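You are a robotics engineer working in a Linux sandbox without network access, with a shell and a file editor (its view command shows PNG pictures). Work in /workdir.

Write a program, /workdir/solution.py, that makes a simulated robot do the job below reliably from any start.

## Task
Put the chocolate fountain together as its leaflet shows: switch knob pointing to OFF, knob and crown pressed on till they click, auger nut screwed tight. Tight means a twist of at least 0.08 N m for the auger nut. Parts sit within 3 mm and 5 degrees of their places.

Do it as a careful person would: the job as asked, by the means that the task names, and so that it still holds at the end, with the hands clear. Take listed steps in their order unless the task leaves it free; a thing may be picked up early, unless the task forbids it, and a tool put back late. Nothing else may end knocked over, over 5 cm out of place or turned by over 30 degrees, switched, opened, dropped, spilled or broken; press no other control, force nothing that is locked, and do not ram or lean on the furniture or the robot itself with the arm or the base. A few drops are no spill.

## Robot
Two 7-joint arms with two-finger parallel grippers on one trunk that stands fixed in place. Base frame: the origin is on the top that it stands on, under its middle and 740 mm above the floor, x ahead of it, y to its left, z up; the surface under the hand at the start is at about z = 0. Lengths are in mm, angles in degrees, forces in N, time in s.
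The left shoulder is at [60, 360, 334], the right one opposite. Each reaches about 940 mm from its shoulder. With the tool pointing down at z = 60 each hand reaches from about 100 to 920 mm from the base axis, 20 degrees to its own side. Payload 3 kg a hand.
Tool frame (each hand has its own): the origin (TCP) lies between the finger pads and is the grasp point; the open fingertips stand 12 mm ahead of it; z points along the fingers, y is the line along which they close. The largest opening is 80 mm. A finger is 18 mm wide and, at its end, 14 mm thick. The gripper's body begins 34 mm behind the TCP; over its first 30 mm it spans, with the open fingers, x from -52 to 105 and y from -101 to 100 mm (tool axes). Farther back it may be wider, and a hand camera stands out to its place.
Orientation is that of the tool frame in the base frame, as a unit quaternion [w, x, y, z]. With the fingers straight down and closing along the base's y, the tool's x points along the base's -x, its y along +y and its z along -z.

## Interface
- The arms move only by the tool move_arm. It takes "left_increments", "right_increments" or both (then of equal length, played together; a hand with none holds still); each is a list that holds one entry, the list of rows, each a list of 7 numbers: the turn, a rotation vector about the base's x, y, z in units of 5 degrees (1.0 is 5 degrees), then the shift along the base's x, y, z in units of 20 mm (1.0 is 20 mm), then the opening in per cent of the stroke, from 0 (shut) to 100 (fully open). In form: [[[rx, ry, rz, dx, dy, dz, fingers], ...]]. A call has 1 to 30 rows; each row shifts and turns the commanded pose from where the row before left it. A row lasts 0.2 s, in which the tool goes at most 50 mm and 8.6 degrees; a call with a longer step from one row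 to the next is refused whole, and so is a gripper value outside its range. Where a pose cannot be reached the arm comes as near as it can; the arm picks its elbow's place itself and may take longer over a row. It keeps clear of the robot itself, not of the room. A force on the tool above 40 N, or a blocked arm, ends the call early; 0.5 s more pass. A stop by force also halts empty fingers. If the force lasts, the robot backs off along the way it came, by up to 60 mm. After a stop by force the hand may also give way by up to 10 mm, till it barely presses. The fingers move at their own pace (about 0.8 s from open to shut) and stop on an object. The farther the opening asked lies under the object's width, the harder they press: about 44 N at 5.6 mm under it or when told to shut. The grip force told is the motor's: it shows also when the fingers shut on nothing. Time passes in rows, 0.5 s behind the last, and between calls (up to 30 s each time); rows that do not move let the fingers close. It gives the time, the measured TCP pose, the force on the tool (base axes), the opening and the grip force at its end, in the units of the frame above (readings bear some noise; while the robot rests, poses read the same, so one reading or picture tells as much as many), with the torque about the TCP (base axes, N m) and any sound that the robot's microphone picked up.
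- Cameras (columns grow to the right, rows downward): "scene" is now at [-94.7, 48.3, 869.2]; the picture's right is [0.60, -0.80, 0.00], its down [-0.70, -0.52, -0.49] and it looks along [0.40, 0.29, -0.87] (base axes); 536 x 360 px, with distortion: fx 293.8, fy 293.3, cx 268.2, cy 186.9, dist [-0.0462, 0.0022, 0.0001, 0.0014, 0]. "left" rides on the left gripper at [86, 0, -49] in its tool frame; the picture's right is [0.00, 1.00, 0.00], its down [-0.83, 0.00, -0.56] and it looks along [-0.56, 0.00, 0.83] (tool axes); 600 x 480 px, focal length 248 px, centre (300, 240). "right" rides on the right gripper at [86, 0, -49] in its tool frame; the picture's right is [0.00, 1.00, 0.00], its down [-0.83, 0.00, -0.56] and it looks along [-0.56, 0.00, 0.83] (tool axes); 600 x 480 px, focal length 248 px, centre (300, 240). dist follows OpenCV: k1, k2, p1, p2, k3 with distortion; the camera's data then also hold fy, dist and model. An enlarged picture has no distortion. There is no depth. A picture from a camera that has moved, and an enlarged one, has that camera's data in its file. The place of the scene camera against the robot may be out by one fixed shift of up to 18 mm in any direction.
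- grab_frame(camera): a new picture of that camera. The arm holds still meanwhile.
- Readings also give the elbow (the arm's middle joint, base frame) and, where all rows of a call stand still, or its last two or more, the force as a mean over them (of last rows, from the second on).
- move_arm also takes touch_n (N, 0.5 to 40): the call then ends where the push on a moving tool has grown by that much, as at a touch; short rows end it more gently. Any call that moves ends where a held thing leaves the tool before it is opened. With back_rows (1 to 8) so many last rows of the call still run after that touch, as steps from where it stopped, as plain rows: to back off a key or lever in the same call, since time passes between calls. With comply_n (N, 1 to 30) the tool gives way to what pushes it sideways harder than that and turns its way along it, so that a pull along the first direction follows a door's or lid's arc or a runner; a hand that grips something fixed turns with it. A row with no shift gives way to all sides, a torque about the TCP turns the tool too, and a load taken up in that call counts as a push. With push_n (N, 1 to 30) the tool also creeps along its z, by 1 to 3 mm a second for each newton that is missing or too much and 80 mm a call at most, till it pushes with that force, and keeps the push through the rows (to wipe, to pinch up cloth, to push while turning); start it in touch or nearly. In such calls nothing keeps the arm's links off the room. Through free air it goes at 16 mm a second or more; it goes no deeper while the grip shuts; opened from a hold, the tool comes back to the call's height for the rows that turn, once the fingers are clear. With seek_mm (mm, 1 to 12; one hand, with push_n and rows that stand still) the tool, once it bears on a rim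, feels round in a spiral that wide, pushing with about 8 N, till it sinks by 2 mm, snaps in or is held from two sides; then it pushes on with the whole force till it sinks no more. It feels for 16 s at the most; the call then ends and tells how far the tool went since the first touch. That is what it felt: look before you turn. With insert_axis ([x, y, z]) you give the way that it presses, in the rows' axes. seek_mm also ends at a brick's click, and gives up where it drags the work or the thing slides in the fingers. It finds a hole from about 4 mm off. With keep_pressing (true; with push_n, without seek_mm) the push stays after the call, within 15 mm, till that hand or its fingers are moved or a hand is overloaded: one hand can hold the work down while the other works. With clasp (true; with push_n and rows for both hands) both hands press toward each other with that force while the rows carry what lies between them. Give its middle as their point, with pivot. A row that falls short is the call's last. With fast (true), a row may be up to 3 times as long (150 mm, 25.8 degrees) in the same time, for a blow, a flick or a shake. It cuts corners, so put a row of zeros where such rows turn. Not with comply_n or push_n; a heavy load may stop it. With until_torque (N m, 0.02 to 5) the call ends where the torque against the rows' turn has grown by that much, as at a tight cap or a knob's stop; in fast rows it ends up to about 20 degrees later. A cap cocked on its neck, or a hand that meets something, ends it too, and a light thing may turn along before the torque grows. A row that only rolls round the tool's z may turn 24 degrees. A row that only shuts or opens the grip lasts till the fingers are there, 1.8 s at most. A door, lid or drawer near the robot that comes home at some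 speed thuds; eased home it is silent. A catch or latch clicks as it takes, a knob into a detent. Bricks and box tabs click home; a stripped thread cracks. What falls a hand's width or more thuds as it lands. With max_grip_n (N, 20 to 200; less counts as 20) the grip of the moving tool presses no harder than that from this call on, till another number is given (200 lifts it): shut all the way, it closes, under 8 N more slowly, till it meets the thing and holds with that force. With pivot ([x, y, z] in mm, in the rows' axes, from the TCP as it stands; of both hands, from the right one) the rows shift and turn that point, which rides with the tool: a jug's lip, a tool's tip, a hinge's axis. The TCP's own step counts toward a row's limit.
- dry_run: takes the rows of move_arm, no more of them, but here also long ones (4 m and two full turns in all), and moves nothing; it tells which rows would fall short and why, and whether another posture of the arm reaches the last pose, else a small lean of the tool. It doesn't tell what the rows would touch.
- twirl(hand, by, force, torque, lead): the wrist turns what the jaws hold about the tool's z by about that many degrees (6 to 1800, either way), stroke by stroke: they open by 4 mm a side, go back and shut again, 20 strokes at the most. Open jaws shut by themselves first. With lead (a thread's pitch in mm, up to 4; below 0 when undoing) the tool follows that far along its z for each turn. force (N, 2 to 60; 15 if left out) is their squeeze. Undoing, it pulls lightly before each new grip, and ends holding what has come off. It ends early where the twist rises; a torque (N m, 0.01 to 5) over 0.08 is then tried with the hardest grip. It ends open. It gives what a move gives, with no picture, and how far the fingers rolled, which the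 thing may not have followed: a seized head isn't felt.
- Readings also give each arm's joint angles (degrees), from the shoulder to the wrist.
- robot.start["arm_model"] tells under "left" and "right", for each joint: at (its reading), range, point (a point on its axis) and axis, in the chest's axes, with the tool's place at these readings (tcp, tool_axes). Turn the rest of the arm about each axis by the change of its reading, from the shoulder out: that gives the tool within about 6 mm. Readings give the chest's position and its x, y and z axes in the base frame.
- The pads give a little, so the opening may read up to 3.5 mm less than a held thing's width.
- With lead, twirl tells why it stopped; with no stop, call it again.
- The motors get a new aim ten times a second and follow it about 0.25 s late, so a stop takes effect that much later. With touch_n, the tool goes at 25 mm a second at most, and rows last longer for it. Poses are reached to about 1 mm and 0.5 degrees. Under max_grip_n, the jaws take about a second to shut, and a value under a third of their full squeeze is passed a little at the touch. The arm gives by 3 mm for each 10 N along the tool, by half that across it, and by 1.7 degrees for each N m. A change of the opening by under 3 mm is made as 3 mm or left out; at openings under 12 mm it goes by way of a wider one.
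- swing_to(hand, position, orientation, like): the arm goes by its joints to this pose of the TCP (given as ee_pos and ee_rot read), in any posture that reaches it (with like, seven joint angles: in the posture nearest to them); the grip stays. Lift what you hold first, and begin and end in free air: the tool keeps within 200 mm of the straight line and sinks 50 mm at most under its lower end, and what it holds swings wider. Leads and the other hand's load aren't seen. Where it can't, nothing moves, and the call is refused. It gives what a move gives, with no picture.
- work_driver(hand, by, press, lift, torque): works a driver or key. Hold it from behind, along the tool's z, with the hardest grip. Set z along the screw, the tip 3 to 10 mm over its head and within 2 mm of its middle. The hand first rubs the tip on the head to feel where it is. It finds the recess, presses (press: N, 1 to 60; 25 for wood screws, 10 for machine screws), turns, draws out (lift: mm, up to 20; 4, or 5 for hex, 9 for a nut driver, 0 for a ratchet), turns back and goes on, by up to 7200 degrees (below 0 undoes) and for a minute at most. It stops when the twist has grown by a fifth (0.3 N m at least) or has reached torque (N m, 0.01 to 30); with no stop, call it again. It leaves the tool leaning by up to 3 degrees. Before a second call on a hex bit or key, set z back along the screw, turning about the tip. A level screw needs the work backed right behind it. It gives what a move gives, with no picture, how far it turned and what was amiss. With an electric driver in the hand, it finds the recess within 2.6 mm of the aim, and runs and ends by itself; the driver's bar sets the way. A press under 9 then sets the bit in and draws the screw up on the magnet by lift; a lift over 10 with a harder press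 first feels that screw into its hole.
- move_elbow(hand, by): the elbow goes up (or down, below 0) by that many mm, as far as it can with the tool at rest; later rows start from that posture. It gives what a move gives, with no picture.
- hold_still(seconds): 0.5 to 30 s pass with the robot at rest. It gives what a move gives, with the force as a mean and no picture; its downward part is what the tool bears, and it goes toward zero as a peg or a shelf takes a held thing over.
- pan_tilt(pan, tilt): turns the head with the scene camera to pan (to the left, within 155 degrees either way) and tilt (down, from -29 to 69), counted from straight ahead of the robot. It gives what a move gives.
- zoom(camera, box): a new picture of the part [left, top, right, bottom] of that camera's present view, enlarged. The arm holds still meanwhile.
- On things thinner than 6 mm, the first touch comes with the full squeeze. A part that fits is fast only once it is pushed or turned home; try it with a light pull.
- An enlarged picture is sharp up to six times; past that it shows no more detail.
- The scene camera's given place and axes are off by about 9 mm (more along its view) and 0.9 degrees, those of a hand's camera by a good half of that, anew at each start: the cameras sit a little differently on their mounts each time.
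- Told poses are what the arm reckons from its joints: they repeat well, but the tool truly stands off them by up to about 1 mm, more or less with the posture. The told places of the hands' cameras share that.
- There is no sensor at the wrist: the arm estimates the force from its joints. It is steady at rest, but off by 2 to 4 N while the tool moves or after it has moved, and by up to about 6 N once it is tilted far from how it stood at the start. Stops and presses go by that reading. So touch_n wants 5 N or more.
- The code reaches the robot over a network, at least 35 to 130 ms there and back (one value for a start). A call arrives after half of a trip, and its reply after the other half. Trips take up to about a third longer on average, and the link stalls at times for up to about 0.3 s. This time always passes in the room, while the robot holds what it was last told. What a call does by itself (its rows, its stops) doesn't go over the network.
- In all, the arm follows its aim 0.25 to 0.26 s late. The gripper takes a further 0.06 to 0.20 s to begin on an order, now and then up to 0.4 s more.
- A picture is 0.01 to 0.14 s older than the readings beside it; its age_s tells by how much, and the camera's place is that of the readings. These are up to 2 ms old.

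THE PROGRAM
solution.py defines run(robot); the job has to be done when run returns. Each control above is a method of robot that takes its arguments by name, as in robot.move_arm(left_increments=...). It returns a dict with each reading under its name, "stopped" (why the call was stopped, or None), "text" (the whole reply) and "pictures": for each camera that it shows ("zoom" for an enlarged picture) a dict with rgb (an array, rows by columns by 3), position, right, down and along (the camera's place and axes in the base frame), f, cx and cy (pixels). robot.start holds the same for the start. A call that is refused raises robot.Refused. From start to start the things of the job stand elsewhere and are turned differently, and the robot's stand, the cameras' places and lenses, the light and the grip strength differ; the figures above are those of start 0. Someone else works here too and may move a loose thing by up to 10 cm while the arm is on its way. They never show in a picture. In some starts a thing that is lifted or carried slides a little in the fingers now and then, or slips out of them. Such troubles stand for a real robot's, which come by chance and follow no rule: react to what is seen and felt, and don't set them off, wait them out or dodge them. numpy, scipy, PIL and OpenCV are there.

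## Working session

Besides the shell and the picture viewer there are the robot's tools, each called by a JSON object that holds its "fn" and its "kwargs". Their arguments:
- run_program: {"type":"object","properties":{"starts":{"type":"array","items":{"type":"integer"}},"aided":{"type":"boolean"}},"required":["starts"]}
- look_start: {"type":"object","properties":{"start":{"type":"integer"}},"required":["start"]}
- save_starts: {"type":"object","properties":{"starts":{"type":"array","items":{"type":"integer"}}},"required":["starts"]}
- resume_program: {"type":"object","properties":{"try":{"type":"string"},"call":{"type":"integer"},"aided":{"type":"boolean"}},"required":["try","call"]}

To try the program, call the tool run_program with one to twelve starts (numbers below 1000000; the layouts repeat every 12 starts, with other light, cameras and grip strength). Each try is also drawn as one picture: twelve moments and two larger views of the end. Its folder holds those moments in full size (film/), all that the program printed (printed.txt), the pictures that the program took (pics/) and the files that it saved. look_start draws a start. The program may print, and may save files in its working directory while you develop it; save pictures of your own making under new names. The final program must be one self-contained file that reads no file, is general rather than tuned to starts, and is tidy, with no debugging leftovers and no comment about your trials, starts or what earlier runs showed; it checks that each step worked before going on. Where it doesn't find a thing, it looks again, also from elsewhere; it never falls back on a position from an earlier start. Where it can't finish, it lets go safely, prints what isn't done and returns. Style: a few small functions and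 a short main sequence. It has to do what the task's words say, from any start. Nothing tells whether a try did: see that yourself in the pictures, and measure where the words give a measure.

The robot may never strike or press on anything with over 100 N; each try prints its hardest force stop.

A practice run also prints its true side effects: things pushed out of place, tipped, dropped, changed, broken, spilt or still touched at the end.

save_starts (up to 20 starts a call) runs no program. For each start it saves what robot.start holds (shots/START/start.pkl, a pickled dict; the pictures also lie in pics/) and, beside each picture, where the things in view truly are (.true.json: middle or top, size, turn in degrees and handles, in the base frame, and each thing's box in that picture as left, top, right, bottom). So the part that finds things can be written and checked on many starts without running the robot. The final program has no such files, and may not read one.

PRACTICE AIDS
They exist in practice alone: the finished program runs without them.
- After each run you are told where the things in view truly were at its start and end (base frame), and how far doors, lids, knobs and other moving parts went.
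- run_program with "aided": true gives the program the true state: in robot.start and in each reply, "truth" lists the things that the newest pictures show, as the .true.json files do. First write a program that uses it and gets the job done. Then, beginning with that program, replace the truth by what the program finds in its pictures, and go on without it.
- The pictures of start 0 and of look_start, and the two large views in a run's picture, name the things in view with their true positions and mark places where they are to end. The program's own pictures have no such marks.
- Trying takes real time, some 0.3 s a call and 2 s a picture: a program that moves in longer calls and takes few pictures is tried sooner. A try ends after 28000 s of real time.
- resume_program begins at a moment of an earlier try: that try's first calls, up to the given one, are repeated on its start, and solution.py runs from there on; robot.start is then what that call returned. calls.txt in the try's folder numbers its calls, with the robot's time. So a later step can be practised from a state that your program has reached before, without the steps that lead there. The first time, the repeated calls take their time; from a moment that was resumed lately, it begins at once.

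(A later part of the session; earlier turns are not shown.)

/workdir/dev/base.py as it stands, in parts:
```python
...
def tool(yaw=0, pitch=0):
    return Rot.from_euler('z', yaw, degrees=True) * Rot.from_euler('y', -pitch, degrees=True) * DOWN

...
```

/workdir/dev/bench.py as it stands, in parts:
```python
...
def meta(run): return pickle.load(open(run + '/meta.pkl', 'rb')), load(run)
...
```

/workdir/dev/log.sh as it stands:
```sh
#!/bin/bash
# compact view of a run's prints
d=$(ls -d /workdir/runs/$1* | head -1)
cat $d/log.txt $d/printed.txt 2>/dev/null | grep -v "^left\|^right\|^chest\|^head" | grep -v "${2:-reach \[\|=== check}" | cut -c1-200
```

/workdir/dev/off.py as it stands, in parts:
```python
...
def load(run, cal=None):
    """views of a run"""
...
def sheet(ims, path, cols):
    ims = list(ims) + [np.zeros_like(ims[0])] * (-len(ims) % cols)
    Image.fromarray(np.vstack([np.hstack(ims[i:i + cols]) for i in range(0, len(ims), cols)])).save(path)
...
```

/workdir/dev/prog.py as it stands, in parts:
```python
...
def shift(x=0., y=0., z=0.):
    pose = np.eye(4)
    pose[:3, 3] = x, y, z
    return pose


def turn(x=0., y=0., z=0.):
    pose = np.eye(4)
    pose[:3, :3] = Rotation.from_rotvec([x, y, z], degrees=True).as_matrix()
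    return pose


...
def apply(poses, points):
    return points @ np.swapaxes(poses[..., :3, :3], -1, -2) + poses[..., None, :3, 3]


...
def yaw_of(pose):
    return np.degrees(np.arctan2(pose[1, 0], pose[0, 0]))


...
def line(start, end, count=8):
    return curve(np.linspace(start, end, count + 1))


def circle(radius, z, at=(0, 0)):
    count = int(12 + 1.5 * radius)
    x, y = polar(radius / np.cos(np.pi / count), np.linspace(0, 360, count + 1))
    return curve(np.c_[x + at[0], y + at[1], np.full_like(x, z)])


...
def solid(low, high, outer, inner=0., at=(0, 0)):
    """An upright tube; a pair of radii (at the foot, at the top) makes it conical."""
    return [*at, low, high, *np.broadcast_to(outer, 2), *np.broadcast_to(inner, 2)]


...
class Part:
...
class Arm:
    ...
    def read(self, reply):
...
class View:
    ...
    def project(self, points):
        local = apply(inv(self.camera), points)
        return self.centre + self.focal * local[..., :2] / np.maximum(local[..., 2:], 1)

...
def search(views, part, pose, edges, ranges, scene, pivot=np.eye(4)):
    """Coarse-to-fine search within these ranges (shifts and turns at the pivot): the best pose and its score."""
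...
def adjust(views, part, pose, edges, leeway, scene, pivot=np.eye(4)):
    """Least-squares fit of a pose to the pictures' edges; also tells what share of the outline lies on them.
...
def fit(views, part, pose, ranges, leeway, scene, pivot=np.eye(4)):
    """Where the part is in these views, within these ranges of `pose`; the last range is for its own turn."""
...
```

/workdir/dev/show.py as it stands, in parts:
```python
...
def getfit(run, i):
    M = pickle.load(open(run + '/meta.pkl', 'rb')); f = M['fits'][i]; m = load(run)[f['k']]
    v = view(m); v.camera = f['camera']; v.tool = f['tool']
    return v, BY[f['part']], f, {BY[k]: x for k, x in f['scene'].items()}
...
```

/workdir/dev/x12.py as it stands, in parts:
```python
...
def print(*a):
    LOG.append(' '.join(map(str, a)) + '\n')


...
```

```bash
cd /workdir; dev/log.sh 050_start92 | grep -n "" | sed -n '/auger nut/,$p' | tail -60
```

```text
130:[413] t=776.3 twirl stopped=None z=[370.5, 480.5, 216.1] F=[-1.4, 1.2, -0.5] gap=35.5 {'fingers rolled': 910.0, 'strokes': 6}
131:[414] t=798.8 twirl stopped=the twist at the wrist rose to the torque asked for z=[370.0, 480.7, 216.0] F=[-0.8, 1.1, -1.9] gap=35.5 {'fingers rolled': 71.0, 'strokes': 3}
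132:[417] t=801.1 fit#157 auger nut at [369.93 480.8  191.43] yaw 128.6 tilt 0.5 moved [ 0.02  1.43 -2.78] [ 0.09 -0.45  0.  ] share 0.89 (0.2s)
133:[422] t=812.8 fit#158 auger nut at [369.51 480.65 191.78] yaw 128.6 tilt 0.3 moved [-0.4   1.27 -2.42] [-0.24 -0.08 -0.  ] share 0.93 (0.1s)
134:[427] t=823.5 fit#159 auger nut at [369.74 481.05 191.63] yaw 128.6 tilt 0.3 moved [-0.17  1.67 -2.57] [ 0.29 -0.14  0.  ] share 0.92 (0.1s)
135:[431] t=829.6 fit#160 auger nut at [369.76 480.64 191.59] yaw 128.6 tilt 0.3 moved [-0.15  1.26 -2.61] [-0.2   0.16 -0.  ] share 0.94 (0.1s)
136:[435] t=835.4 fit#161 auger nut at [369.58 481.01 191.58] yaw 128.6 tilt 0.4 moved [-0.33  1.64 -2.62] [0.39 0.07 0.  ] share 0.91 (0.1s)
137:TRUE auger nut [370.0, 481.0, 203.0] [191.0, 215.0] yaw -102.0 tilt 0
138:Trouble: the auger nut does not sit right.
139:[441] t=841.0 fit#162 auger nut at [369.66 481.1  191.66] yaw -87.6 tilt 0.0 moved [-0.25  1.72 -2.54] [0. 0. 0.] share 0.86 (0.1s)
140:[447] t=848.1 fit#163 auger nut at [369.8  481.19 191.27] yaw -87.5 tilt 0.3 moved [-0.11  1.81 -2.93] [0.1  0.23 0.  ] share 0.93 (0.1s)
141:[451] t=854.7 fit#164 auger nut at [369.9  480.83 191.74] yaw -87.5 tilt 0.1 moved [-0.01  1.46 -2.46] [-0.09 -0.07 -0.  ] share 0.93 (0.1s)
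142:[456] t=865.4 fit#165 auger nut at [369.79 481.19 191.59] yaw -87.5 tilt 0.4 moved [-0.11  1.81 -2.61] [ 0.39 -0.   -0.  ] share 0.92 (0.1s)
143:[460] t=871.5 fit#166 auger nut at [369.5  480.67 191.79] yaw -87.5 tilt 0.3 moved [-0.41  1.29 -2.41] [-0.26  0.06 -0.  ] share 0.94 (0.0s)
144:[464] t=877.5 fit#167 auger nut at [369.79 481.28 191.7 ] yaw -87.5 tilt 0.5 moved [-0.12  1.91 -2.5 ] [ 0.49  0.04 -0.  ] share 0.88 (0.1s)
145:TRUE auger nut [370.0, 481.0, 203.0] [191.0, 215.0] yaw -102.0 tilt 0
146:Trouble: the auger nut does not sit right.
147:[470] t=882.6 fit#168 auger nut at [369.58 481.18 191.57] yaw -87.6 tilt 0.0 moved [-0.33  1.8  -2.63] [0. 0. 0.] share 0.93 (0.1s)
148:[476] t=889.5 fit#169 auger nut at [369.9  481.11 191.27] yaw -87.6 tilt 0.2 moved [-0.01  1.73 -2.93] [0.17 0.16 0.  ] share 0.92 (0.1s)
149:[480] t=896.2 fit#170 auger nut at [369.53 480.9  191.85] yaw -87.6 tilt 0.2 moved [-0.37  1.52 -2.35] [-0.19 -0.14 -0.  ] share 0.93 (0.1s)
150:[485] t=907.0 fit#171 auger nut at [370.02 481.11 191.4 ] yaw -87.6 tilt 0.4 moved [ 0.11  1.73 -2.8 ] [ 0.44 -0.   -0.  ] share 0.91 (0.1s)
151:[489] t=913.0 fit#172 auger nut at [369.64 481.11 191.59] yaw -87.6 tilt 0.2 moved [-0.27  1.74 -2.61] [-0.23  0.02  0.  ] share 0.94 (0.1s)
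152:[493] t=918.8 fit#173 auger nut at [369.78 481.33 191.4 ] yaw -87.6 tilt 0.4 moved [-0.13  1.96 -2.8 ] [ 0.42 -0.05  0.  ] share 0.87 (0.1s)
153:TRUE auger nut [370.0, 482.0, 203.0] [191.0, 215.0] yaw -102.0 tilt 0
154:Trouble: the auger nut does not sit right.
155:[499] t=924.1 fit#174 auger nut at [369.59 481.41 191.6 ] yaw -87.6 tilt 0.0 moved [-0.32  2.04 -2.6 ] [0. 0. 0.] share 0.92 (0.1s)
156:[505] t=930.8 fit#175 auger nut at [369.98 481.11 191.43] yaw -87.6 tilt 0.2 moved [ 0.07  1.73 -2.78] [0.12 0.11 0.  ] share 0.90 (0.2s)
157:[509] t=937.6 fit#176 auger nut at [369.6  480.82 191.62] yaw -87.6 tilt 0.1 moved [-0.31  1.44 -2.59] [-0.05 -0.04  0.  ] share 0.95 (0.1s)
158:[514] t=948.3 fit#177 auger nut at [369.78 481.27 191.78] yaw -87.6 tilt 0.4 moved [-0.12  1.89 -2.43] [0.42 0.02 0.  ] share 0.92 (0.1s)
159:[518] t=954.5 fit#178 auger nut at [369.66 480.89 191.79] yaw -87.6 tilt 0.2 moved [-0.25  1.51 -2.41] [-0.24  0.02 -0.  ] share 0.94 (0.1s)
160:[522] t=960.3 fit#179 auger nut at [369.65 481.17 191.89] yaw -87.6 tilt 0.4 moved [-0.26  1.79 -2.31] [ 0.34  0.11 -0.  ] share 0.90 (0.1s)
161:TRUE auger nut [370.0, 481.0, 203.0] [191.0, 215.0] yaw -102.0 tilt 0
162:Trouble: the auger nut does not sit right.
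163:[528] t=965.7 fit#180 auger nut at [369.94 481.14 191.37] yaw -87.6 tilt 0.0 moved [ 0.03  1.76 -2.83] [0. 0. 0.] share 0.92 (0.2s)
164:[534] t=972.4 fit#181 auger nut at [369.73 481.36 191.33] yaw -87.5 tilt 0.3 moved [-0.18  1.98 -2.87] [0.1  0.23 0.  ] share 0.91 (0.1s)
165:[538] t=979.0 fit#182 auger nut at [369.62 480.92 192.01] yaw -87.5 tilt 0.3 moved [-0.29  1.55 -2.19] [-0.23 -0.11  0.  ] share 0.93 (0.1s)
166:[543] t=989.8 fit#183 auger nut at [369.79 481.21 191.35] yaw -87.5 tilt 0.4 moved [-0.12  1.83 -2.85] [0.37 0.03 0.  ] share 0.91 (0.1s)
167:[547] t=996.0 fit#184 auger nut at [369.65 480.91 191.65] yaw -87.5 tilt 0.2 moved [-0.26  1.53 -2.55] [-0.25  0.04 -0.  ] share 0.93 (0.1s)
168:[551] t=1001.7 fit#185 auger nut at [369.89 481.58 191.71] yaw -87.5 tilt 0.5 moved [-0.02  2.2  -2.49] [ 0.4   0.21 -0.  ] share 0.92 (0.1s)
169:TRUE auger nut [370.0, 482.0, 203.0] [191.0, 215.0] yaw -102.0 tilt 0
170:Trouble: the auger nut does not sit right.
171:[557] t=1006.7 fit#186 auger nut at [369.73 481.49 191.72] yaw -87.6 tilt 0.0 moved [-0.18  2.11 -2.48] [0. 0. 0.] share 0.94 (0.1s)
172:[563] t=1013.6 fit#187 auger nut at [370.03 481.38 191.42] yaw -87.5 tilt 0.2 moved [ 0.13  2.   -2.78] [-0.01  0.2  -0.  ] share 0.91 (0.1s)
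173:[567] t=1020.2 fit#188 auger nut at [369.67 481.03 191.75] yaw -87.5 tilt 0.2 moved [-0.24  1.65 -2.45] [-0.18 -0.15  0.  ] share 0.94 (0.1s)
174:[572] t=1030.9 fit#189 auger nut at [369.8  481.25 191.46] yaw -87.5 tilt 0.4 moved [-0.11  1.87 -2.74] [ 0.4  -0.01 -0.  ] share 0.91 (0.1s)
175:[576] t=1037.1 fit#190 auger nut at [369.56 480.86 191.92] yaw -87.5 tilt 0.2 moved [-0.35  1.48 -2.28] [-0.24  0.02 -0.  ] share 0.93 (0.1s)
176:[580] t=1042.9 fit#191 auger nut at [369.88 481.23 191.52] yaw -87.5 tilt 0.4 moved [-0.02  1.86 -2.68] [ 0.36  0.12 -0.  ] share 0.90 (0.1s)
177:TRUE auger nut [370.0, 482.0, 203.0] [191.0, 215.0] yaw -101.0 tilt 0
178:Trouble: the auger nut does not sit right.
179:Not done: auger nut
180:t 1048.2 calls 582
181:Trouble: the large tier is not where it was expected.
182:Trouble: the auger nut does not sit right.
183:Trouble: the auger nut does not sit right.
184:Trouble: the auger nut does not sit right.
185:Trouble: the auger nut does not sit right.
186:Trouble: the auger nut does not sit right.
187:Trouble: the auger nut does not sit right.
188:Not done: auger nut
189:t 1048.2 calls 582
```

```bash
cd /workdir; dev/log.sh 050_start93 "=== check" | grep -n "" | sed -n '/TRUE auger/,/TRUE tower/p' | head -60; cat runs/050_start93/printed.txt | tail -5
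```

```text
55:TRUE auger [215.0, 649.0, 79.0] [12.0, 146.0] yaw -76.0 tilt 0
56:   survey: {'base': [379, 479], 'auger': [213, 649]} missing []
57:[159] t=266.3 reach [214. 650. 183.] lean 0 q [-18. -33. -52. 166. -39.  43. -20.] plan-q [-44.  10.  52.   2.  39.  -8. -28.] err 0.5/0.2 (2.7s)
58:[160] t=266.3 fit#70 auger at [214.23 647.6   12.22] yaw -74.9 tilt 0.0 moved [ 1.   -1.71  0.22] [  0.     0.   -74.89] share 0.78 (0.8s)
59:[162] t=269.8 reach [214. 648. 183.] lean 0 q [-21. -32. -49. 166. -36.  42.  -6.] plan-q [-41.   8.  49.   2.  36.  -7. -25.] err 0.3/0.1 (3.1s)
60:[163] t=269.8 fit#71 auger at [214.36 647.75  12.23] yaw -75.1 tilt 0.0 moved [0.13 0.15 0.23] [ 0.    0.   -0.16] share 0.81 (0.9s)
61:[168] t=277.2 fit#72 auger HELD at [215.59 646.12  60.  ] yaw -71.7 tilt 0.4 moved [ 1.14 -0.88 -1.93] [-0.08 -0.36  3.38] share 0.85 (0.4s)
62:[168] t=277.2 fit#73 auger HELD at [215.56 646.09  60.08] yaw -72.2 tilt 0.4 moved [ 1.11 -0.91 -1.85] [-0.06 -0.4   2.87] share 0.84 (0.2s)
63:[171] t=287.7 reach [356. 474. 240.] lean 0 q [  32.  -58.  -57.  163.  -50.   68. -152.] plan-q [-53.  22.  57.   4.  50. -19. -38.] err 0.7/0.2 (13.3s)
64:[172] t=287.7 fit#74 basin at [377.4  479.26  51.7 ] yaw -60.8 tilt 0.0 moved [-0.94  0.87 -0.3 ] [ 0.    0.   -0.02] share 0.90 (1.6s)
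65:[174] t=289.9 fit#75 auger HELD at [377.25 478.22  92.85] yaw 90.4 tilt 0.3 moved [-0.4  -0.46 -0.01] [-0.24  0.22  0.67] share 0.75 (2.0s)
66:[174] t=289.9 fit#76 auger HELD at [377.22 478.23  92.83] yaw 90.9 tilt 0.3 moved [-0.43 -0.45 -0.03] [-0.23  0.21  1.17] share 0.75 (0.5s)
67:[176] t=293.5 move_arm stopped=stopped in row 4 (left hand): TOUCH z=[377.8, 478.0, 203.0] F=[0.1, 0.3, 2.8] gap=8.9 {}
68:[177] t=310.7 move_arm stopped=None z=[378.5, 476.3, 202.1] F=[1.5, 2.4, 9.0] gap=8.9 {'the left tool went since the first touch': [0.5, -1.8, -1.0]}
69:[178] t=311.9 move_arm stopped=stopped in row 3 (left hand): TOUCH z=[377.9, 476.3, 202.2] F=[0.8, 0.7, 1.0] gap=8.9 {}
70:Trouble: BLOCKED auger [-1.04 -1.07 26.57] [ 0.9 -0.4 -0.5]
71:[180] t=313.1 fit#77 auger HELD at [375.07 478.38  93.69] yaw 91.5 tilt 1.0 moved [-1.28  0.93  1.06] [0.47 0.63 1.74] share 0.81 (0.4s)
72:[180] t=313.1 fit#78 auger HELD at [375.24 478.42  93.63] yaw 91.3 tilt 0.9 moved [-1.11  0.98  1.  ] [0.49 0.5  1.6 ] share 0.83 (0.1s)
73:[182] t=316.9 reach [353. 475. 239.] lean 1 q [  30.  -57.  -56.  164.  -49.   66. -156.] plan-q [-51.  22.  56.   4.  50. -18. -38.] err 0.5/0.2 (4.9s)
74:[183] t=316.9 fit#79 basin at [377.57 478.99  51.68] yaw -60.8 tilt 0.0 moved [ 0.17 -0.26 -0.01] [0.   0.   0.01] share 0.88 (0.2s)
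75:[185] t=318.8 fit#80 auger HELD at [376.14 476.04  88.4 ] yaw 87.8 tilt 0.9 moved [-0.99 -1.73 -3.36] [-0.82  0.41 -1.8 ] share 0.79 (0.6s)
76:[185] t=318.8 fit#81 auger HELD at [376.2  476.07  88.37] yaw 87.6 tilt 0.9 moved [-0.94 -1.69 -3.4 ] [-0.79  0.35 -1.95] share 0.79 (0.2s)
77:[187] t=322.2 move_arm stopped=stopped in row 5 (left hand): TOUCH z=[377.8, 478.2, 205.6] F=[0.7, -2.1, 3.9] gap=8.9 {}
78:[188] t=339.2 move_arm stopped=None z=[378.9, 477.2, 204.4] F=[1.9, 0.2, 7.8] gap=8.9 {'the left tool went since the first touch': [0.9, -0.9, -0.9]}
79:[189] t=340.5 move_arm stopped=stopped in row 3 (left hand): TOUCH z=[378.4, 477.0, 204.5] F=[0.8, -0.3, 1.3] gap=8.9 {}
80:Trouble: BLOCKED auger [-0.66 -0.77 26.75] [-1.2 -0.5  0.8]
81:[191] t=341.7 fit#82 auger HELD at [374.75 477.52  93.6 ] yaw 90.7 tilt 1.5 moved [-1.92  0.42  0.92] [0.23 0.97 1.05] share 0.74 (0.6s)
82:[191] t=341.7 fit#83 auger HELD at [374.68 477.52  93.63] yaw 90.8 tilt 1.6 moved [-1.99  0.42  0.94] [0.23 1.02 1.15] share 0.75 (0.3s)
83:[193] t=345.5 reach [353. 474. 242.] lean 3 q [  28.  -57.  -54.  165.  -49.   64. -156.] plan-q [-49.  20.  54.   3.  49. -18. -37.] err 0.6/0.1 (5.3s)
84:[194] t=345.5 fit#84 basin at [377.83 479.23  51.66] yaw -60.8 tilt 0.0 moved [ 0.27  0.23 -0.03] [0.   0.   0.02] share 0.90 (1.4s)
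85:[196] t=347.5 fit#85 auger HELD at [377.74 478.55  92.31] yaw 88.9 tilt 0.1 moved [ 0.28 -0.07 -0.08] [-0.02 -0.19 -0.49] share 0.82 (0.4s)
86:[196] t=347.5 fit#86 auger HELD at [377.78 478.56  92.29] yaw 88.9 tilt 0.1 moved [ 0.32 -0.06 -0.1 ] [-0.02 -0.22 -0.53] share 0.83 (0.1s)
87:   fed auger [-0.23 -0.01  1.77] [0.8 1.  2.7]
88:[201] t=354.2 fit#87 auger at [377.89 479.51  66.54] yaw 89.6 tilt 0.5 moved [0.05 0.28 0.88] [0.02 0.52 0.14] share 0.83 (0.3s)
89:TRUE auger [379.0, 480.0, 133.0] [66.0, 200.0] yaw 89.0 tilt 0
90:TRUE tower [202.0, 794.0, 65.0] [0.0, 130.0] yaw -52.0 tilt 0
162:TRUE auger nut [154.0, 492.0, 12.0] [0.0, 24.0] yaw -67.0 tilt 0
163:   survey: {'base': [379, 479], 'auger nut': [153, 491]} missing []
164:[389] t=664.8 reach [154. 493.  62.] lean 48 q [-41.   8. -21. 165.  16.  56.  -1.] plan-q [-17.  -1.  16.   0.  -3.  -1.   3.] err 0.4/0.1 (4.7s)
165:[390] t=664.8 fit#158 auger nut at [154.19 490.61   2.16] yaw 0.0 tilt 0.0 moved [1.22 0.09 2.16] [0. 0. 0.] share 0.88 (0.1s)
166:[396] t=676.0 reach [101. 781.  70.] lean 48 q [-58.  37. -26. 114.  10.  82. -14.] plan-q [-26.  -4.  27.   0. -14.  -1.  11.] err 0.2/0.2 (8.4s)
167:[398] t=680.4 move_arm stopped=stopped in row 9 (left hand): TOUCH z=[101.4, 781.9, 30.4] F=[3.0, 0.5, -1.5] gap=21.4 {}
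168:[403] t=687.9 reach [100. 778.  60.] lean 1 q [-46.  18. -32. 150.  34.  18.  25.] plan-q [-39.  -4.  32.   2. -34.  -4.  25.] err 0.3/0.4 (5.7s)
169:[404] t=687.9 fit#159 auger nut at [101.59 778.16  -0.1 ] yaw 0.0 tilt 0.0 moved [ 1.59  0.16 -0.1 ] [0. 0. 0.] share 0.94 (0.1s)
170:[409] t=694.2 fit#160 auger nut HELD at [101.51 777.77  35.22] yaw 1.6 tilt 0.2 moved [ 0.21  0.71 -0.03] [-0.06  0.18  1.78] share 0.89 (0.1s)
171:[409] t=694.2 fit#161 auger nut HELD at [101.46 777.75  35.2 ] yaw -0.2 tilt 0.6 moved [ 0.17  0.7  -0.06] [-0.34  0.42  0.  ] share 0.91 (0.1s)
172:[411] t=698.6 reach [372. 503. 262.] lean 0 q [-22. -32.  -3. 161.  -2.  51.  80.] plan-q [-0.  0.  1. -0.  0.  0. -0.] err 0.4/0.0 (8.8s)
173:[412] t=698.6 fit#162 auger at [378.95 477.21  67.55] yaw 89.6 tilt 0.0 moved [ 1.07 -2.3   1.55] [0. 0. 0.] share 0.83 (0.1s)
174:[414] t=700.4 fit#163 auger nut HELD at [378.46 476.   215.09] yaw -30.0 tilt 0.5 moved [ 0.11 -0.41  0.17] [-0.36  0.48  0.3 ] share 0.91 (0.1s)
175:[414] t=700.4 fit#164 auger nut HELD at [378.48 476.01 215.1 ] yaw -30.3 tilt 0.2 moved [ 0.14 -0.41  0.18] [-0.3   0.01 -0.  ] share 0.91 (0.1s)
176:   fed auger nut [ 0.19 -0.37  7.22] [-0.4  1.  -1. ]
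177:[417] t=705.5 move_arm stopped=stopped in row 7 (left hand): TOUCH z=[378.1, 477.0, 220.4] F=[0.4, 1.5, 0.3] gap=21.8 {}
178:[418] t=770.1 twirl stopped=None z=[377.5, 477.8, 219.0] F=[1.2, 1.9, 0.1] gap=35.3 {'fingers rolled': 1210.0, 'strokes': 7}
179:[419] t=831.7 twirl stopped=None z=[377.5, 479.3, 217.0] F=[0.5, 2.2, 1.7] gap=35.3 {'fingers rolled': 900.0, 'strokes': 6}
180:[420] t=856.1 twirl stopped=the twist at the wrist rose to the torque asked for z=[377.5, 479.5, 216.7] F=[0.2, -0.3, 0.7] gap=35.3 {'fingers rolled': 94.0, 'strokes': 3}
181:[423] t=858.5 fit#165 auger nut at [377.99 478.86 190.86] yaw 157.5 tilt 0.3 moved [-0.96  1.65 -1.69] [0.25 0.07 0.  ] share 0.91 (0.1s)
182:TRUE auger nut [379.0, 479.0, 203.0] [191.0, 215.0] yaw -109.0 tilt 0
183:t 864.5 calls 425
184:Trouble: the basin is not where it was expected.
185:Trouble: BLOCKED auger [-1.04 -1.07 26.57] [ 0.9 -0.4 -0.5]
Trouble: the basin is not where it was expected.
Trouble: BLOCKED auger [-1.04 -1.07 26.57] [ 0.9 -0.4 -0.5]
Trouble: BLOCKED auger [-0.66 -0.77 26.75] [-1.2 -0.5  0.8]
t 864.5 calls 425
```

```bash
cd /workdir; cat dev/show.py | head -50; for p in "switch knob" basin auger tower "large tier" "medium tier" "small tier" crown "auger nut"; do echo "$p: fed $(cat runs/04[2-9]*/log.txt runs/05*/log.txt | grep -c "   fed $p \[") blocked $(cat runs/04[2-9]*/log.txt runs/05*/log.txt | grep -c "BLOCKED $p \[")"; done; grep -c "since the first touch" runs/050*/log.txt runs/042*/log.txt | grep -v ":0"
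```

```text
"""python3 dev/show.py RUN out.png cols scale fit#... : overlays of fits"""
from off import *
BY = {p.name: p for p in vars(P).values() if isinstance(p, P.Part)}
def getfit(run, i):
    M = pickle.load(open(run + '/meta.pkl', 'rb')); f = M['fits'][i]; m = load(run)[f['k']]
    v = view(m); v.camera = f['camera']; v.tool = f['tool']
    return v, BY[f['part']], f, {BY[k]: x for k, x in f['scene'].items()}
if __name__ == '__main__':
    run = glob.glob('/workdir/runs/' + sys.argv[1] + '*')[0]; ims = []
    for a in sys.argv[5:]:
        v, part, f, scene = getfit(run, int(a.rstrip('r')))
        ims.append(draw(v, [] if a.endswith('r') else [(part, f['out'], [*part.edges, *part.marks])], scene, float(sys.argv[4])))
    sheet(ims, '/workdir/v/' + sys.argv[2], int(sys.argv[3]))
switch knob: fed 35 blocked 0
basin: fed 33 blocked 0
auger: fed 34 blocked 5
tower: fed 32 blocked 0
large tier: fed 31 blocked 0
medium tier: fed 28 blocked 0
small tier: fed 26 blocked 0
crown: fed 25 blocked 0
auger nut: fed 22 blocked 0
runs/050_start101/log.txt:1
runs/050_start102/log.txt:1
runs/050_start103/log.txt:1
runs/050_start93/log.txt:2
runs/050_start94/log.txt:1
runs/050_start97/log.txt:1
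runs/050_start99/log.txt:1
```

```bash
cd /workdir; for r in runs/050*; do echo $r; grep -B3 -A2 "since the first touch" $r/log.txt | grep -v "fit#" | cut -c1-170; done; grep -l "BLOCKED auger \[" runs/04*/log.txt; cat > dev/t40.py <<'EOF'
# the auger's tip before the nut, by z leeway, against the nut's final place
from show import *
for run in sorted(glob.glob('/workdir/runs/042*') + glob.glob('/workdir/runs/050*')):
    try: M = pickle.load(open(run + '/meta.pkl', 'rb'))
    except Exception: continue
    F = M['fits']
    ids = [i for i, f in enumerate(F) if f['part'] == 'auger' and 'tower' in f['scene'] and 'crown' in f['scene'] and f['scene']['crown'][2, 3] > 100]
    if not ids or F[-1]['part'] != 'auger nut': continue
    nut = F[-1]['out'][:3, 3]
    v, part, f, scene = getfit(run, ids[0]); out = []
    for lee in (1, 0):
        pose, share = P.fit([v], part, f['pose'], f['ranges'], (2, 2, lee, 0, 0), scene)
        out.append(f'{(pose[:3, 3] - [*nut[:2], 66]).round(1)} {share:.2f}')
    print(run[-7:], 'nut z', nut[2].round(1), 'prior', (f['pose'][:2, 3] - nut[:2]).round(1), *out)
EOF
cd dev; python3 t40.py
```

```text
runs/050_start100
runs/050_start101
[180] t=310.5 move_arm stopped=None z=[382.3, 474.4, 204.1] F=[-0.2, -1.1, -1.1] gap=9.2 {'hardest press of base, trunk or arm so far': '43 N'}
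[181] t=311.9 move_arm stopped=stopped in row 4 (left hand): TOUCH z=[382.7, 473.9, 201.2] F=[-0.4, -0.5, -1.0] gap=9.2 {'hardest press of base, trunk or arm so far': '43
[182] t=330.1 move_arm stopped=None z=[381.2, 473.0, 187.0] F=[1.5, 1.2, 5.5] gap=9.2 {'the left tool went since the first touch': [-1.2, -1.0, -1.1], 'hardest press of b
[183] t=330.9 move_arm stopped=None z=[380.8, 473.1, 186.9] F=[1.6, 0.2, 5.0] gap=9.2 {'hardest press of base, trunk or arm so far': '43 N'}
   fed auger [-0.7  -0.65  0.87] [1.6 0.2 5. ]
runs/050_start102
[151] t=221.0 move_arm stopped=stopped in row 5 (left hand): TOUCH z=[379.7, 480.8, 202.1] F=[-0.3, 1.2, 0.6] gap=9.2 {}
[152] t=237.9 move_arm stopped=None z=[376.6, 479.1, 196.6] F=[-0.5, -0.9, -0.5] gap=9.2 {'the left tool went since the first touch': [-2.1, -1.9, -5.6]}
   fed auger [-2.11 -1.85  1.18] [ 0.6 -0.7  0.4]
runs/050_start103
[147] t=225.0 move_arm stopped=stopped in row 5 (left hand): TOUCH z=[365.7, 487.3, 201.8] F=[-0.5, -2.5, 0.3] gap=9.3 {}
[148] t=243.6 move_arm stopped=stopped in row 2 (left hand): it sank and bears again, or is held from two sides z=[366.1, 488.5, 186.4] F=[-1.8, 0.7, 0.6] gap=9.3 {'the l
   fed auger [-0.71  1.08  0.88] [-2.5  1.2 -2. ]
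runs/050_start92
runs/050_start93
[176] t=293.5 move_arm stopped=stopped in row 4 (left hand): TOUCH z=[377.8, 478.0, 203.0] F=[0.1, 0.3, 2.8] gap=8.9 {}
[177] t=310.7 move_arm stopped=None z=[378.5, 476.3, 202.1] F=[1.5, 2.4, 9.0] gap=8.9 {'the left tool went since the first touch': [0.5, -1.8, -1.0]}
[178] t=311.9 move_arm stopped=stopped in row 3 (left hand): TOUCH z=[377.9, 476.3, 202.2] F=[0.8, 0.7, 1.0] gap=8.9 {}
Trouble: BLOCKED auger [-1.04 -1.07 26.57] [ 0.9 -0.4 -0.5]
--
[187] t=322.2 move_arm stopped=stopped in row 5 (left hand): TOUCH z=[377.8, 478.2, 205.6] F=[0.7, -2.1, 3.9] gap=8.9 {}
[188] t=339.2 move_arm stopped=None z=[378.9, 477.2, 204.4] F=[1.9, 0.2, 7.8] gap=8.9 {'the left tool went since the first touch': [0.9, -0.9, -0.9]}
[189] t=340.5 move_arm stopped=stopped in row 3 (left hand): TOUCH z=[378.4, 477.0, 204.5] F=[0.8, -0.3, 1.3] gap=8.9 {}
Trouble: BLOCKED auger [-0.66 -0.77 26.75] [-1.2 -0.5  0.8]
runs/050_start94
[163] t=248.4 move_arm stopped=stopped in row 4 (left hand): TOUCH z=[346.3, 526.2, 203.0] F=[-1.2, -0.6, 0.3] gap=9.2 {}
[164] t=260.8 move_arm stopped=stopped in row 2 (left hand): it sank and bears again, or is held from two sides z=[348.1, 526.6, 188.0] F=[-1.8, -0.4, 1.7] gap=9.2 {'the 
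   fed auger [1.86 1.43 1.02] [-1.8  0.8 -1. ]
runs/050_start95
runs/050_start96
runs/050_start97
[149] t=229.7 move_arm stopped=stopped in row 5 (left hand): TOUCH z=[370.6, 478.4, 200.6] F=[1.4, -0.5, 3.5] gap=9.0 {}
[150] t=247.9 move_arm stopped=stopped in row 2 (left hand): it sank and bears again, or is held from two sides z=[371.6, 478.2, 185.6] F=[0.9, -1.2, 3.3] gap=9.0 {'the l
   fed auger [2.5  0.54 0.71] [ 1.3 -0.3  1.3]
runs/050_start98
runs/050_start99
[167] t=248.6 move_arm stopped=stopped in row 5 (left hand): TOUCH z=[397.5, 526.0, 202.2] F=[-1.3, 1.1, 1.2] gap=9.0 {}
[168] t=257.5 move_arm stopped=stopped in row 2 (left hand): it sank and bears again, or is held from two sides z=[398.7, 525.0, 187.8] F=[-2.1, -0.7, 0.4] gap=9.0 {'the 
   fed auger [2.19 0.46 0.82] [-1.9  0.3 -1.1]
runs/044_start68/log.txt
runs/046_start68/log.txt
start69 nut z 191.4 prior [-0.5 -0. ] [-1.5  0.4  1.8] 0.81 [-0.6  0.7  0. ] 0.80
start70 nut z 191.4 prior [-1.  -0.6] [-1.  -0.7  1. ] 0.83 [-0.6 -0.4  0. ] 0.85
start71 nut z 191.3 prior [ 0.6 -0.5] [-0.3 -0.5  1.1] 0.95 [ 0.2 -0.4  0. ] 0.95
start74 nut z 190.7 prior [1.4 1.5] [1.1 1.3 1. ] 0.92 [1.5 1.5 0. ] 0.93
start75 nut z 191.5 prior [-0.3 -0.1] [-0.8  0.1  1.4] 0.84 [-0.1 -0.2  0. ] 0.87
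start76 nut z 190.9 prior [-0.5  0.1] [-1.1  0.3  1.6] 0.85 [-0.5 -0.1  0. ] 0.84
start77 nut z 191.1 prior [-0.3  1.5] [-0.4  1.   1.5] 0.92 [0.4 1.1 0. ] 0.93
start78 nut z 191.2 prior [-0.1 -0.5] [-0.6  0.8  1.1] 0.87 [-0.2  0.3  0. ] 0.88
start79 nut z 191.5 prior [ 0.4 -0.6] [ 0.1 -0.4  1. ] 0.82 [ 0.4 -0.   0. ] 0.85
tart100 nut z 191.0 prior [-0.3 -0.2] [0.6 0.4 1.1] 0.82 [0.1 0.2 0. ] 0.82
tart101 nut z 191.0 prior [0.1 0.7] [ 0.3 -0.1  1.9] 0.84 [-0.4  0.9  0. ] 0.82
tart102 nut z 190.9 prior [0.1 0.3] [0.3 1.  1.3] 0.85 [-0.2  0.6  0. ] 0.84
tart103 nut z 191.7 prior [ 1.1 -0.1] [ 1.9 -0.7  1.8] 0.93 [1.3 0.1 0. ] 0.92
start92 nut z 191.5 prior [-0.5 -0.2] [ 0.  -1.9  3.2] 0.84 [-0.6 -0.2  0. ] 0.82
start93 nut z 190.9 prior [-0.1  0.6] [ 1.  -1.6  1.6] 0.83 [ 0.8 -0.9  0. ] 0.83
start94 nut z 191.4 prior [-0.6 -0.2] [0.  0.7 1.3] 0.91 [-0. -0.  0.] 0.93
start95 nut z 191.3 prior [ 0.2 -0. ] [1.1 0.5 1.2] 0.87 [0.5 0.3 0. ] 0.90
start96 nut z 191.0 prior [0.5 0.9] [1.  0.2 1.9] 0.86 [0.5 1.1 0. ] 0.80
start97 nut z 191.1 prior [0.5 0.1] [ 1.  -0.6  2.1] 0.93 [0.4 0.5 0. ] 0.88
start98 nut z 191.2 prior [-0.4 -0.3] [0.7 0.4 1.8] 0.88 [-0.1 -0.   0. ] 0.84
start99 nut z 190.9 prior [-0.5  0.5] [ 0.2 -0.   0.7] 0.89 [-0.1 -0.2  0. ] 0.92
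```

```bash
cd /workdir/dev; python3 show.py 050_start93 a.png 2 1 74r 75r 74 75
```

```text
(no output)
```

View /workdir/v/a.png

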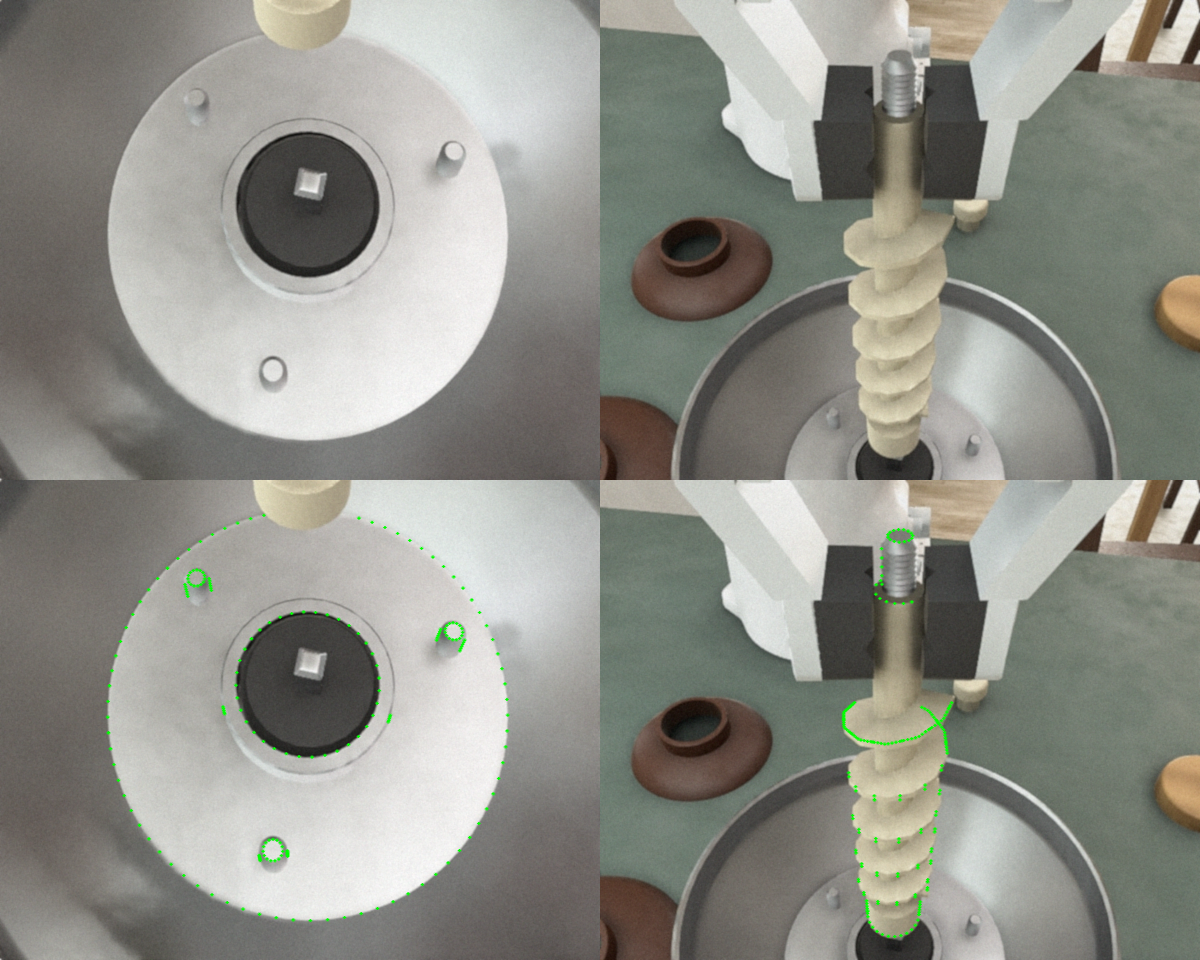

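```bash
cd /workdir/dev; cat off.py | head -70; cat > t41.py <<'EOF'
from show import *
def square(h, z, n=5): 
    c = [(h, h), (-h, h), (-h, -h), (h, -h), (h, h)]
    return [P.line((*a, z), (*b, z), n) for a, b in zip(c, c[1:])]
ims = []
runs = sorted(glob.glob('/workdir/runs/050*'))
for run in runs[:8]:
    F = pickle.load(open(run + '/meta.pkl', 'rb'))['fits']
    i = [i for i, f in enumerate(F) if f['part'] == 'basin' and 'auger' in f['scene'] and f['scene']['auger'][2, 3] > 80 and f['ranges'][0] == 6][0]
    v, part, f, scene = getfit(run, i)
    pose = P.shift(*f['out'][:2, 3], 80) @ P.turn(z=P.yaw_of(scene[P.BASE]))
    c = v.project(pose[None, :3, 3])[0]
    im = cv2.warpAffine(np.uint8(v.image ** 2 / 255), np.float32([[6, 0, 150 - 6 * c[0]], [0, 6, 150 - 6 * c[1]]]), (300, 300), flags=cv2.INTER_CUBIC)
    for h, z in ((2, 0), (3, -2)):
        for e in square(h, z):
            for p in v.project(P.apply(pose, e(None)[0])): cv2.circle(im, tuple(np.int32(np.round(150 + 6 * (p - c)))), 1, (0, 255, 0) if z == 0 else (255, 0, 0), -1)
    ims.append(im)
sheet(ims, '/workdir/v/a.png', 4)
EOF
python3 t41.py
```

```text
import pickle, json, glob, sys, time, types, os, numpy as np, cv2
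sys.path.insert(0, '/workdir/dev')
import prog as P
from prog import shift, turn, apply, inv, norm
from PIL import Image
from scipy.spatial.transform import Rotation
np.set_printoptions(precision=2, suppress=True, linewidth=190)
def pic(png):
    d = json.load(open(png[:-4] + '.json')); d['rgb'] = np.array(Image.open(png).convert('RGB')); return d
def load(run, cal=None):
    """views of a run"""
    meta = pickle.load(open(run + '/meta.pkl', 'rb'))
    files = [f for f in sorted(glob.glob(run + '/pics/*.png')) if '/000_' not in f]
    extra = {}
    if isinstance(meta, dict): extra, meta = meta, meta['meta']
    files = files[len(files) - len(meta):]
    out = []
    for f, m in zip(files, meta):
        side = m['side']
        if 'mount' in extra: mount = extra['mount'][side]
        else:
            c = P.camera_pose(pic(run + f'/pics/000_{side}.png'))
            k = int(run.split('start')[-1])
            mount = None
        out.append(dict(m, file=f, mount=mount))
    return out
def view(m, cal=np.eye(4), mount=None):
    arm = types.SimpleNamespace(correction=cal, mount=m['mount'] if mount is None else mount, gap=m['gap'][m['side']])
    v = P.View(arm, pic(m['file'])); v.file = m['file']; return v
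NAMES = {'base': 'fountain base', 'basin': 'steel basin'}
def true_pose(T, part):
    t = T[NAMES.get(part.name, part.name)]; x, y, z = t['centre']
    if part is P.BASE: return shift(x, y) @ turn(z=t['yaw'] - 90) @ shift(-27.5)
    return shift(x, y, t['foot_top_z'][0]) @ turn(z=t['yaw'] - 90) @ shift(9. * (part is P.TOWER))
def truths(ms):
    T = {}
    for m in ms:
        for t in m['truth'] or []: T[t['name']] = t
    return T
def draw(v, items, scene={}, scale=1):
    im = pic(v.file)['rgb'].copy(); im = cv2.resize(im, None, fx=scale, fy=scale, interpolation=cv2.INTER_CUBIC)
    for part, pose, edges in items:
        pts, _ = v.outline(part, pose, edges, scene)
        for u in (v.project(apply(pose, pts)) + 0.5) * scale - 0.5:
            cv2.circle(im, tuple((u * 16).round().astype(int).tolist()), 16, (0, 255, 0), -1, cv2.LINE_AA, 4)
    return im[::-1, ::-1]
def sheet(ims, path, cols):
    ims = list(ims) + [np.zeros_like(ims[0])] * (-len(ims) % cols)
    Image.fromarray(np.vstack([np.hstack(ims[i:i + cols]) for i in range(0, len(ims), cols)])).save(path)
RUNS = ['/workdir/runs/009_start0'] + sorted(glob.glob('/workdir/runs/010_*'))
def survey_run(run):
    ms = load(run)
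    mount = inv(shift(325, 480, 325) @ P.pointing_down(0, -20)) @ P.camera_pose(pic(ms[1]['file']))
    for m in ms: m['mount'] = mount
    return ms
```

View /workdir/v/a.png

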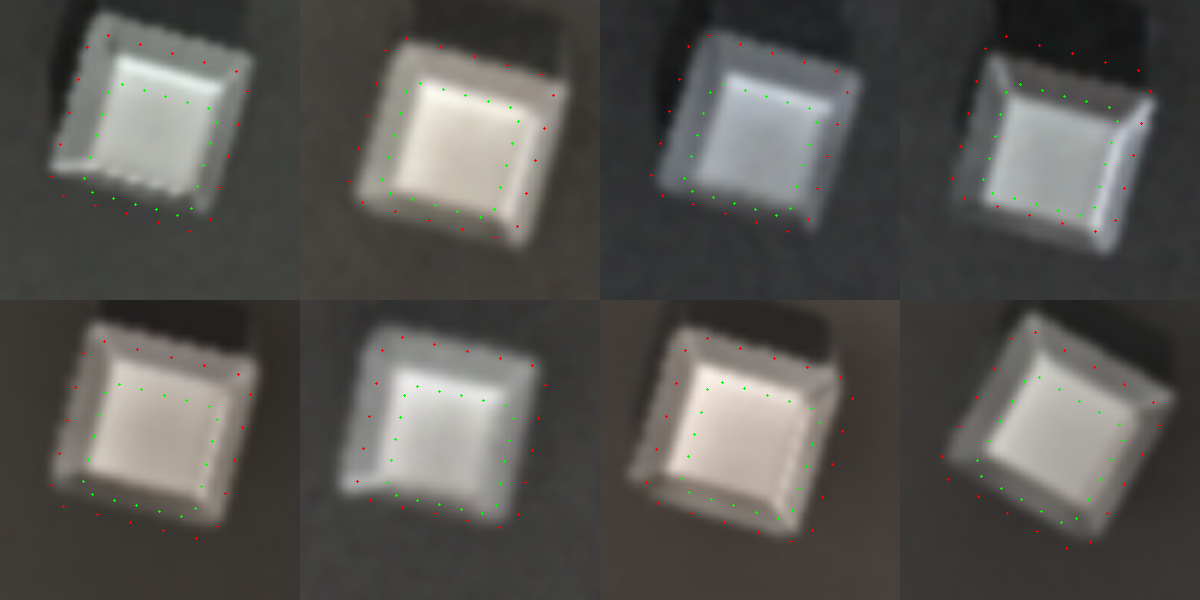

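```bash
cd /workdir/dev; cat > t41.py <<'EOF'
from show import *
import re
def square(h, z, n=5): 
    c = [(h, h), (-h, h), (-h, -h), (h, -h), (h, h)]
    return [P.line((*a, z), (*b, z), n) for a, b in zip(c, c[1:])]
DRIVE = P.Part('drive', 3, 16, square(1.95, 16) + square(3, 14.2), [P.solid(0, 14, 2.9)])
ims = []
runs = sorted(glob.glob('/workdir/runs/050*') + glob.glob('/workdir/runs/042*')+ glob.glob('/workdir/runs/049*'))
for run in runs:
    if not os.path.exists(run + '/meta.pkl'): continue
    F = pickle.load(open(run + '/meta.pkl', 'rb'))['fits']
    ids = [i for i, f in enumerate(F) if f['part'] == 'basin' and 'auger' in f['scene'] and f['scene']['auger'][2, 3] > 80 and f['ranges'][0] == 6]
    if not ids: continue
    i = ids[0]
    v, part, f, scene = getfit(run, i)
    pose = P.shift(*f['out'][:2, 3], 64) @ P.turn(z=P.yaw_of(scene[P.BASE]))
    sc = {k: x for k, x in scene.items() if k is not P.BASE}
    out, share = P.fit([v], DRIVE, pose, [6, 6, 0, 0, 0, 0], (2, 2, 0, 0, 0), sc)
    o2, s2 = P.adjust([v], DRIVE, out, DRIVE.edges, [2, 2, 0, 0, 0, 3], sc)
    R = v.tool[:3, :3].T
    log = open(run + '/log.txt').read(); seg = log[log.index(f'fit#{i} basin'):]; seg = seg[:re.search('fed auger|BLOCKED', seg).end() + 40]
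    went = re.search(r"first touch': \[([^\]]*)\]", seg)
    went = (R @ np.array([*map(float, went.group(1).split(','))]))[:2].round(1) if went else ''
    hs = [F[i + 1], F[i + 2]]; h = hs[1] if hs[1]['share'] > hs[0]['share'] + .04 else hs[0]; held = inv(h['tool']) @ h['out']
    print(run[-7:], 'drive-basin (tool xy)', (R @ (out - pose)[:3, 3])[:2], f'{share:.2f} yaw {P.yaw_of(inv(pose) @ o2):.1f}', 'base-drive', (R @ (scene[P.BASE] - out)[:3, 3])[:2], 'held', held[:3, 3].round(1), 'TOUCH' if 'TOUCH' in seg else '', went, 'BLOCKED' if 'BLOCKED' in seg else '')
EOF
python3 t41.py
```

```text
Traceback (most recent call last):
  File "/workdir/dev/t41.py", line 21, in <module>
    log = open(run + '/log.txt').read(); seg = log[log.index(f'fit#{i} basin'):]; seg = seg[:re.search('fed auger|BLOCKED', seg).end() + 40]
                                                                                             ^^^^^^^^^^^^^^^^^^^^^^^^^^^^^^^^^^^^^^^
AttributeError: 'NoneType' object has no attribute 'end'
```

```bash
cd /workdir/dev; sed -i "s/seg = seg\[:re.search('fed auger|BLOCKED', seg).end() + 40\]/seg = seg[:re.search('fed auger|BLOCKED|\\\\\\\\Z', seg).end() + 40]/" t41.py; grep -n "re.search('fed" t41.py; python3 t41.py
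```

```text
21:    log = open(run + '/log.txt').read(); seg = log[log.index(f'fit#{i} basin'):]; seg = seg[:re.search('fed auger|BLOCKED|\\Z', seg).end() + 40]
start68 drive-basin (tool xy) [ 0.21 -0.27] 0.85 yaw -0.4 base-drive [-9.21 -0.79] held [-135.5  211.1  242. ] TOUCH  
start69 drive-basin (tool xy) [-0.46  0.31] 0.96 yaw -0.0 base-drive [-9.37 -0.62] held [-24.    0.3 171.6]   
start70 drive-basin (tool xy) [-0.52 -0.05] 0.88 yaw -0.4 base-drive [-21.14  -0.71] held [-39.    0.2 116. ]   
start71 drive-basin (tool xy) [-0.08 -0.59] 0.99 yaw -0.2 base-drive [-21.15   0.62] held [-40.8   0.  119.2]   
start72 drive-basin (tool xy) [ 0.19 -0.15] 0.90 yaw -0.4 base-drive [-8.96  0.27] held [-17.    1.2 121. ]   
start74 drive-basin (tool xy) [0.49 0.34] 0.91 yaw -0.5 base-drive [-8.35 -0.79] held [-16.5  -0.4 120.9]   
start75 drive-basin (tool xy) [-0.56 -0.17] 0.91 yaw -0.2 base-drive [-21.17  -0.03] held [-39.3   0.1 116.6]   
start76 drive-basin (tool xy) [0.03 0.58] 0.84 yaw -0.1 base-drive [-8.57  0.31] held [-17.4  -0.1 121.3]   
start77 drive-basin (tool xy) [ 0.51 -0.49] 0.94 yaw 0.7 base-drive [-20.91  -0.52] held [-38.    0.3 116.2]   
start78 drive-basin (tool xy) [0.32 0.23] 0.90 yaw 0.3 base-drive [-9.47  0.63] held [-17.7   0.3 120.4]   
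start79 drive-basin (tool xy) [-0.23 -0.4 ] 0.86 yaw 0.5 base-drive [-9.39 -0.32] held [-16.9  -0.5 121. ]   
start80 drive-basin (tool xy) [ 0.02 -0.75] 0.78 yaw -0.5 base-drive [-9.2   0.55] held [-16.9   0.6 120. ]   
start81 drive-basin (tool xy) [-0.3   0.04] 0.86 yaw -0.3 base-drive [-9.53  1.03] held [-18.3  -0.4 118.4]   
start82 drive-basin (tool xy) [ 0.4  -0.75] 0.82 yaw -0.3 base-drive [-20.98  -0.52] held [-39.9  -0.8 116.4]   
start83 drive-basin (tool xy) [ 0.22 -0.52] 0.90 yaw -0.2 base-drive [0.03 1.05] held [  1.8   0.8 120.3]   
start84 drive-basin (tool xy) [0. 0.] 0.00 yaw -0.0 base-drive [-9.07 -1.32] held [-17.3  -0.3 120.3]   
start85 drive-basin (tool xy) [0.02 0.01] 0.00 yaw 0.0 base-drive [-8.97  0.58] held [-17.2   1.5 120.1]   
start89 drive-basin (tool xy) [ 0.04 -0.03] 0.90 yaw -0.2 base-drive [-20.74   0.87] held [-38.9   0.8 115.9] TOUCH [-3.7 -1.3] 
start90 drive-basin (tool xy) [-0.3  -0.48] 0.84 yaw -0.4 base-drive [-9.66  0.43] held [-17.3   0.1 120.2]   
start91 drive-basin (tool xy) [ 0.44 -0.23] 0.98 yaw -0.3 base-drive [-9.51  0.  ] held [-17.5   0.5 120.1]   
tart100 drive-basin (tool xy) [0.85 0.15] 0.94 yaw -0.2 base-drive [ 0.4  -0.84] held [ -0.7   0.1 121.1]   
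tart101 drive-basin (tool xy) [-0.06  0.44] 0.87 yaw -0.0 base-drive [-20.77   0.06] held [-38.5  -0.1 115. ] TOUCH [0.2 1.4] 
tart102 drive-basin (tool xy) [0.25 0.42] 0.93 yaw 0.1 base-drive [0.01 0.59] held [  1.3   0.1 122.4] TOUCH [-2.5  1.4] 
tart103 drive-basin (tool xy) [-0.51  0.06] 0.86 yaw -0.7 base-drive [-9.16  1.5 ] held [-17.2   0.4 120.2] TOUCH [-3.3 -0.2] 
start92 drive-basin (tool xy) [0.63 0.19] 0.90 yaw 0.1 base-drive [-21.56   0.15] held [-39.8  -0.4 114.5]   
start93 drive-basin (tool xy) [ 0.53 -0.44] 0.90 yaw -0.5 base-drive [0.33 1.  ] held [ -1.3  -0.8 122.8] TOUCH [0.1 1.9] BLOCKED
start94 drive-basin (tool xy) [ 0.47 -0.43] 0.91 yaw -0.3 base-drive [-21.74  -1.01] held [-39.4  -0.9 115.8] TOUCH [-4.3 -1.6] 
start95 drive-basin (tool xy) [0.56 0.39] 0.95 yaw 0.8 base-drive [-20.72  -0.45] held [-39.2   0.6 115.8]   
start96 drive-basin (tool xy) [ 0.37 -0.6 ] 0.96 yaw -0.8 base-drive [-20.86   0.5 ] held [-39.6  -0.4 116.1]   
start97 drive-basin (tool xy) [0.29 0.37] 0.93 yaw -0.3 base-drive [-0.02 -0.67] held [  0.8  -0.7 121.1] TOUCH [1.5 0.1] 
start98 drive-basin (tool xy) [0.38 0.51] 0.94 yaw -0.2 base-drive [-0.24  0.09] held [ -0.2  -0.6 120.9]   
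start99 drive-basin (tool xy) [ 0.77 -0.32] 0.99 yaw -0.5 base-drive [-21.12  -1.12] held [-38.6  -0.5 116.3] TOUCH [-3.8 -0.4] 
```

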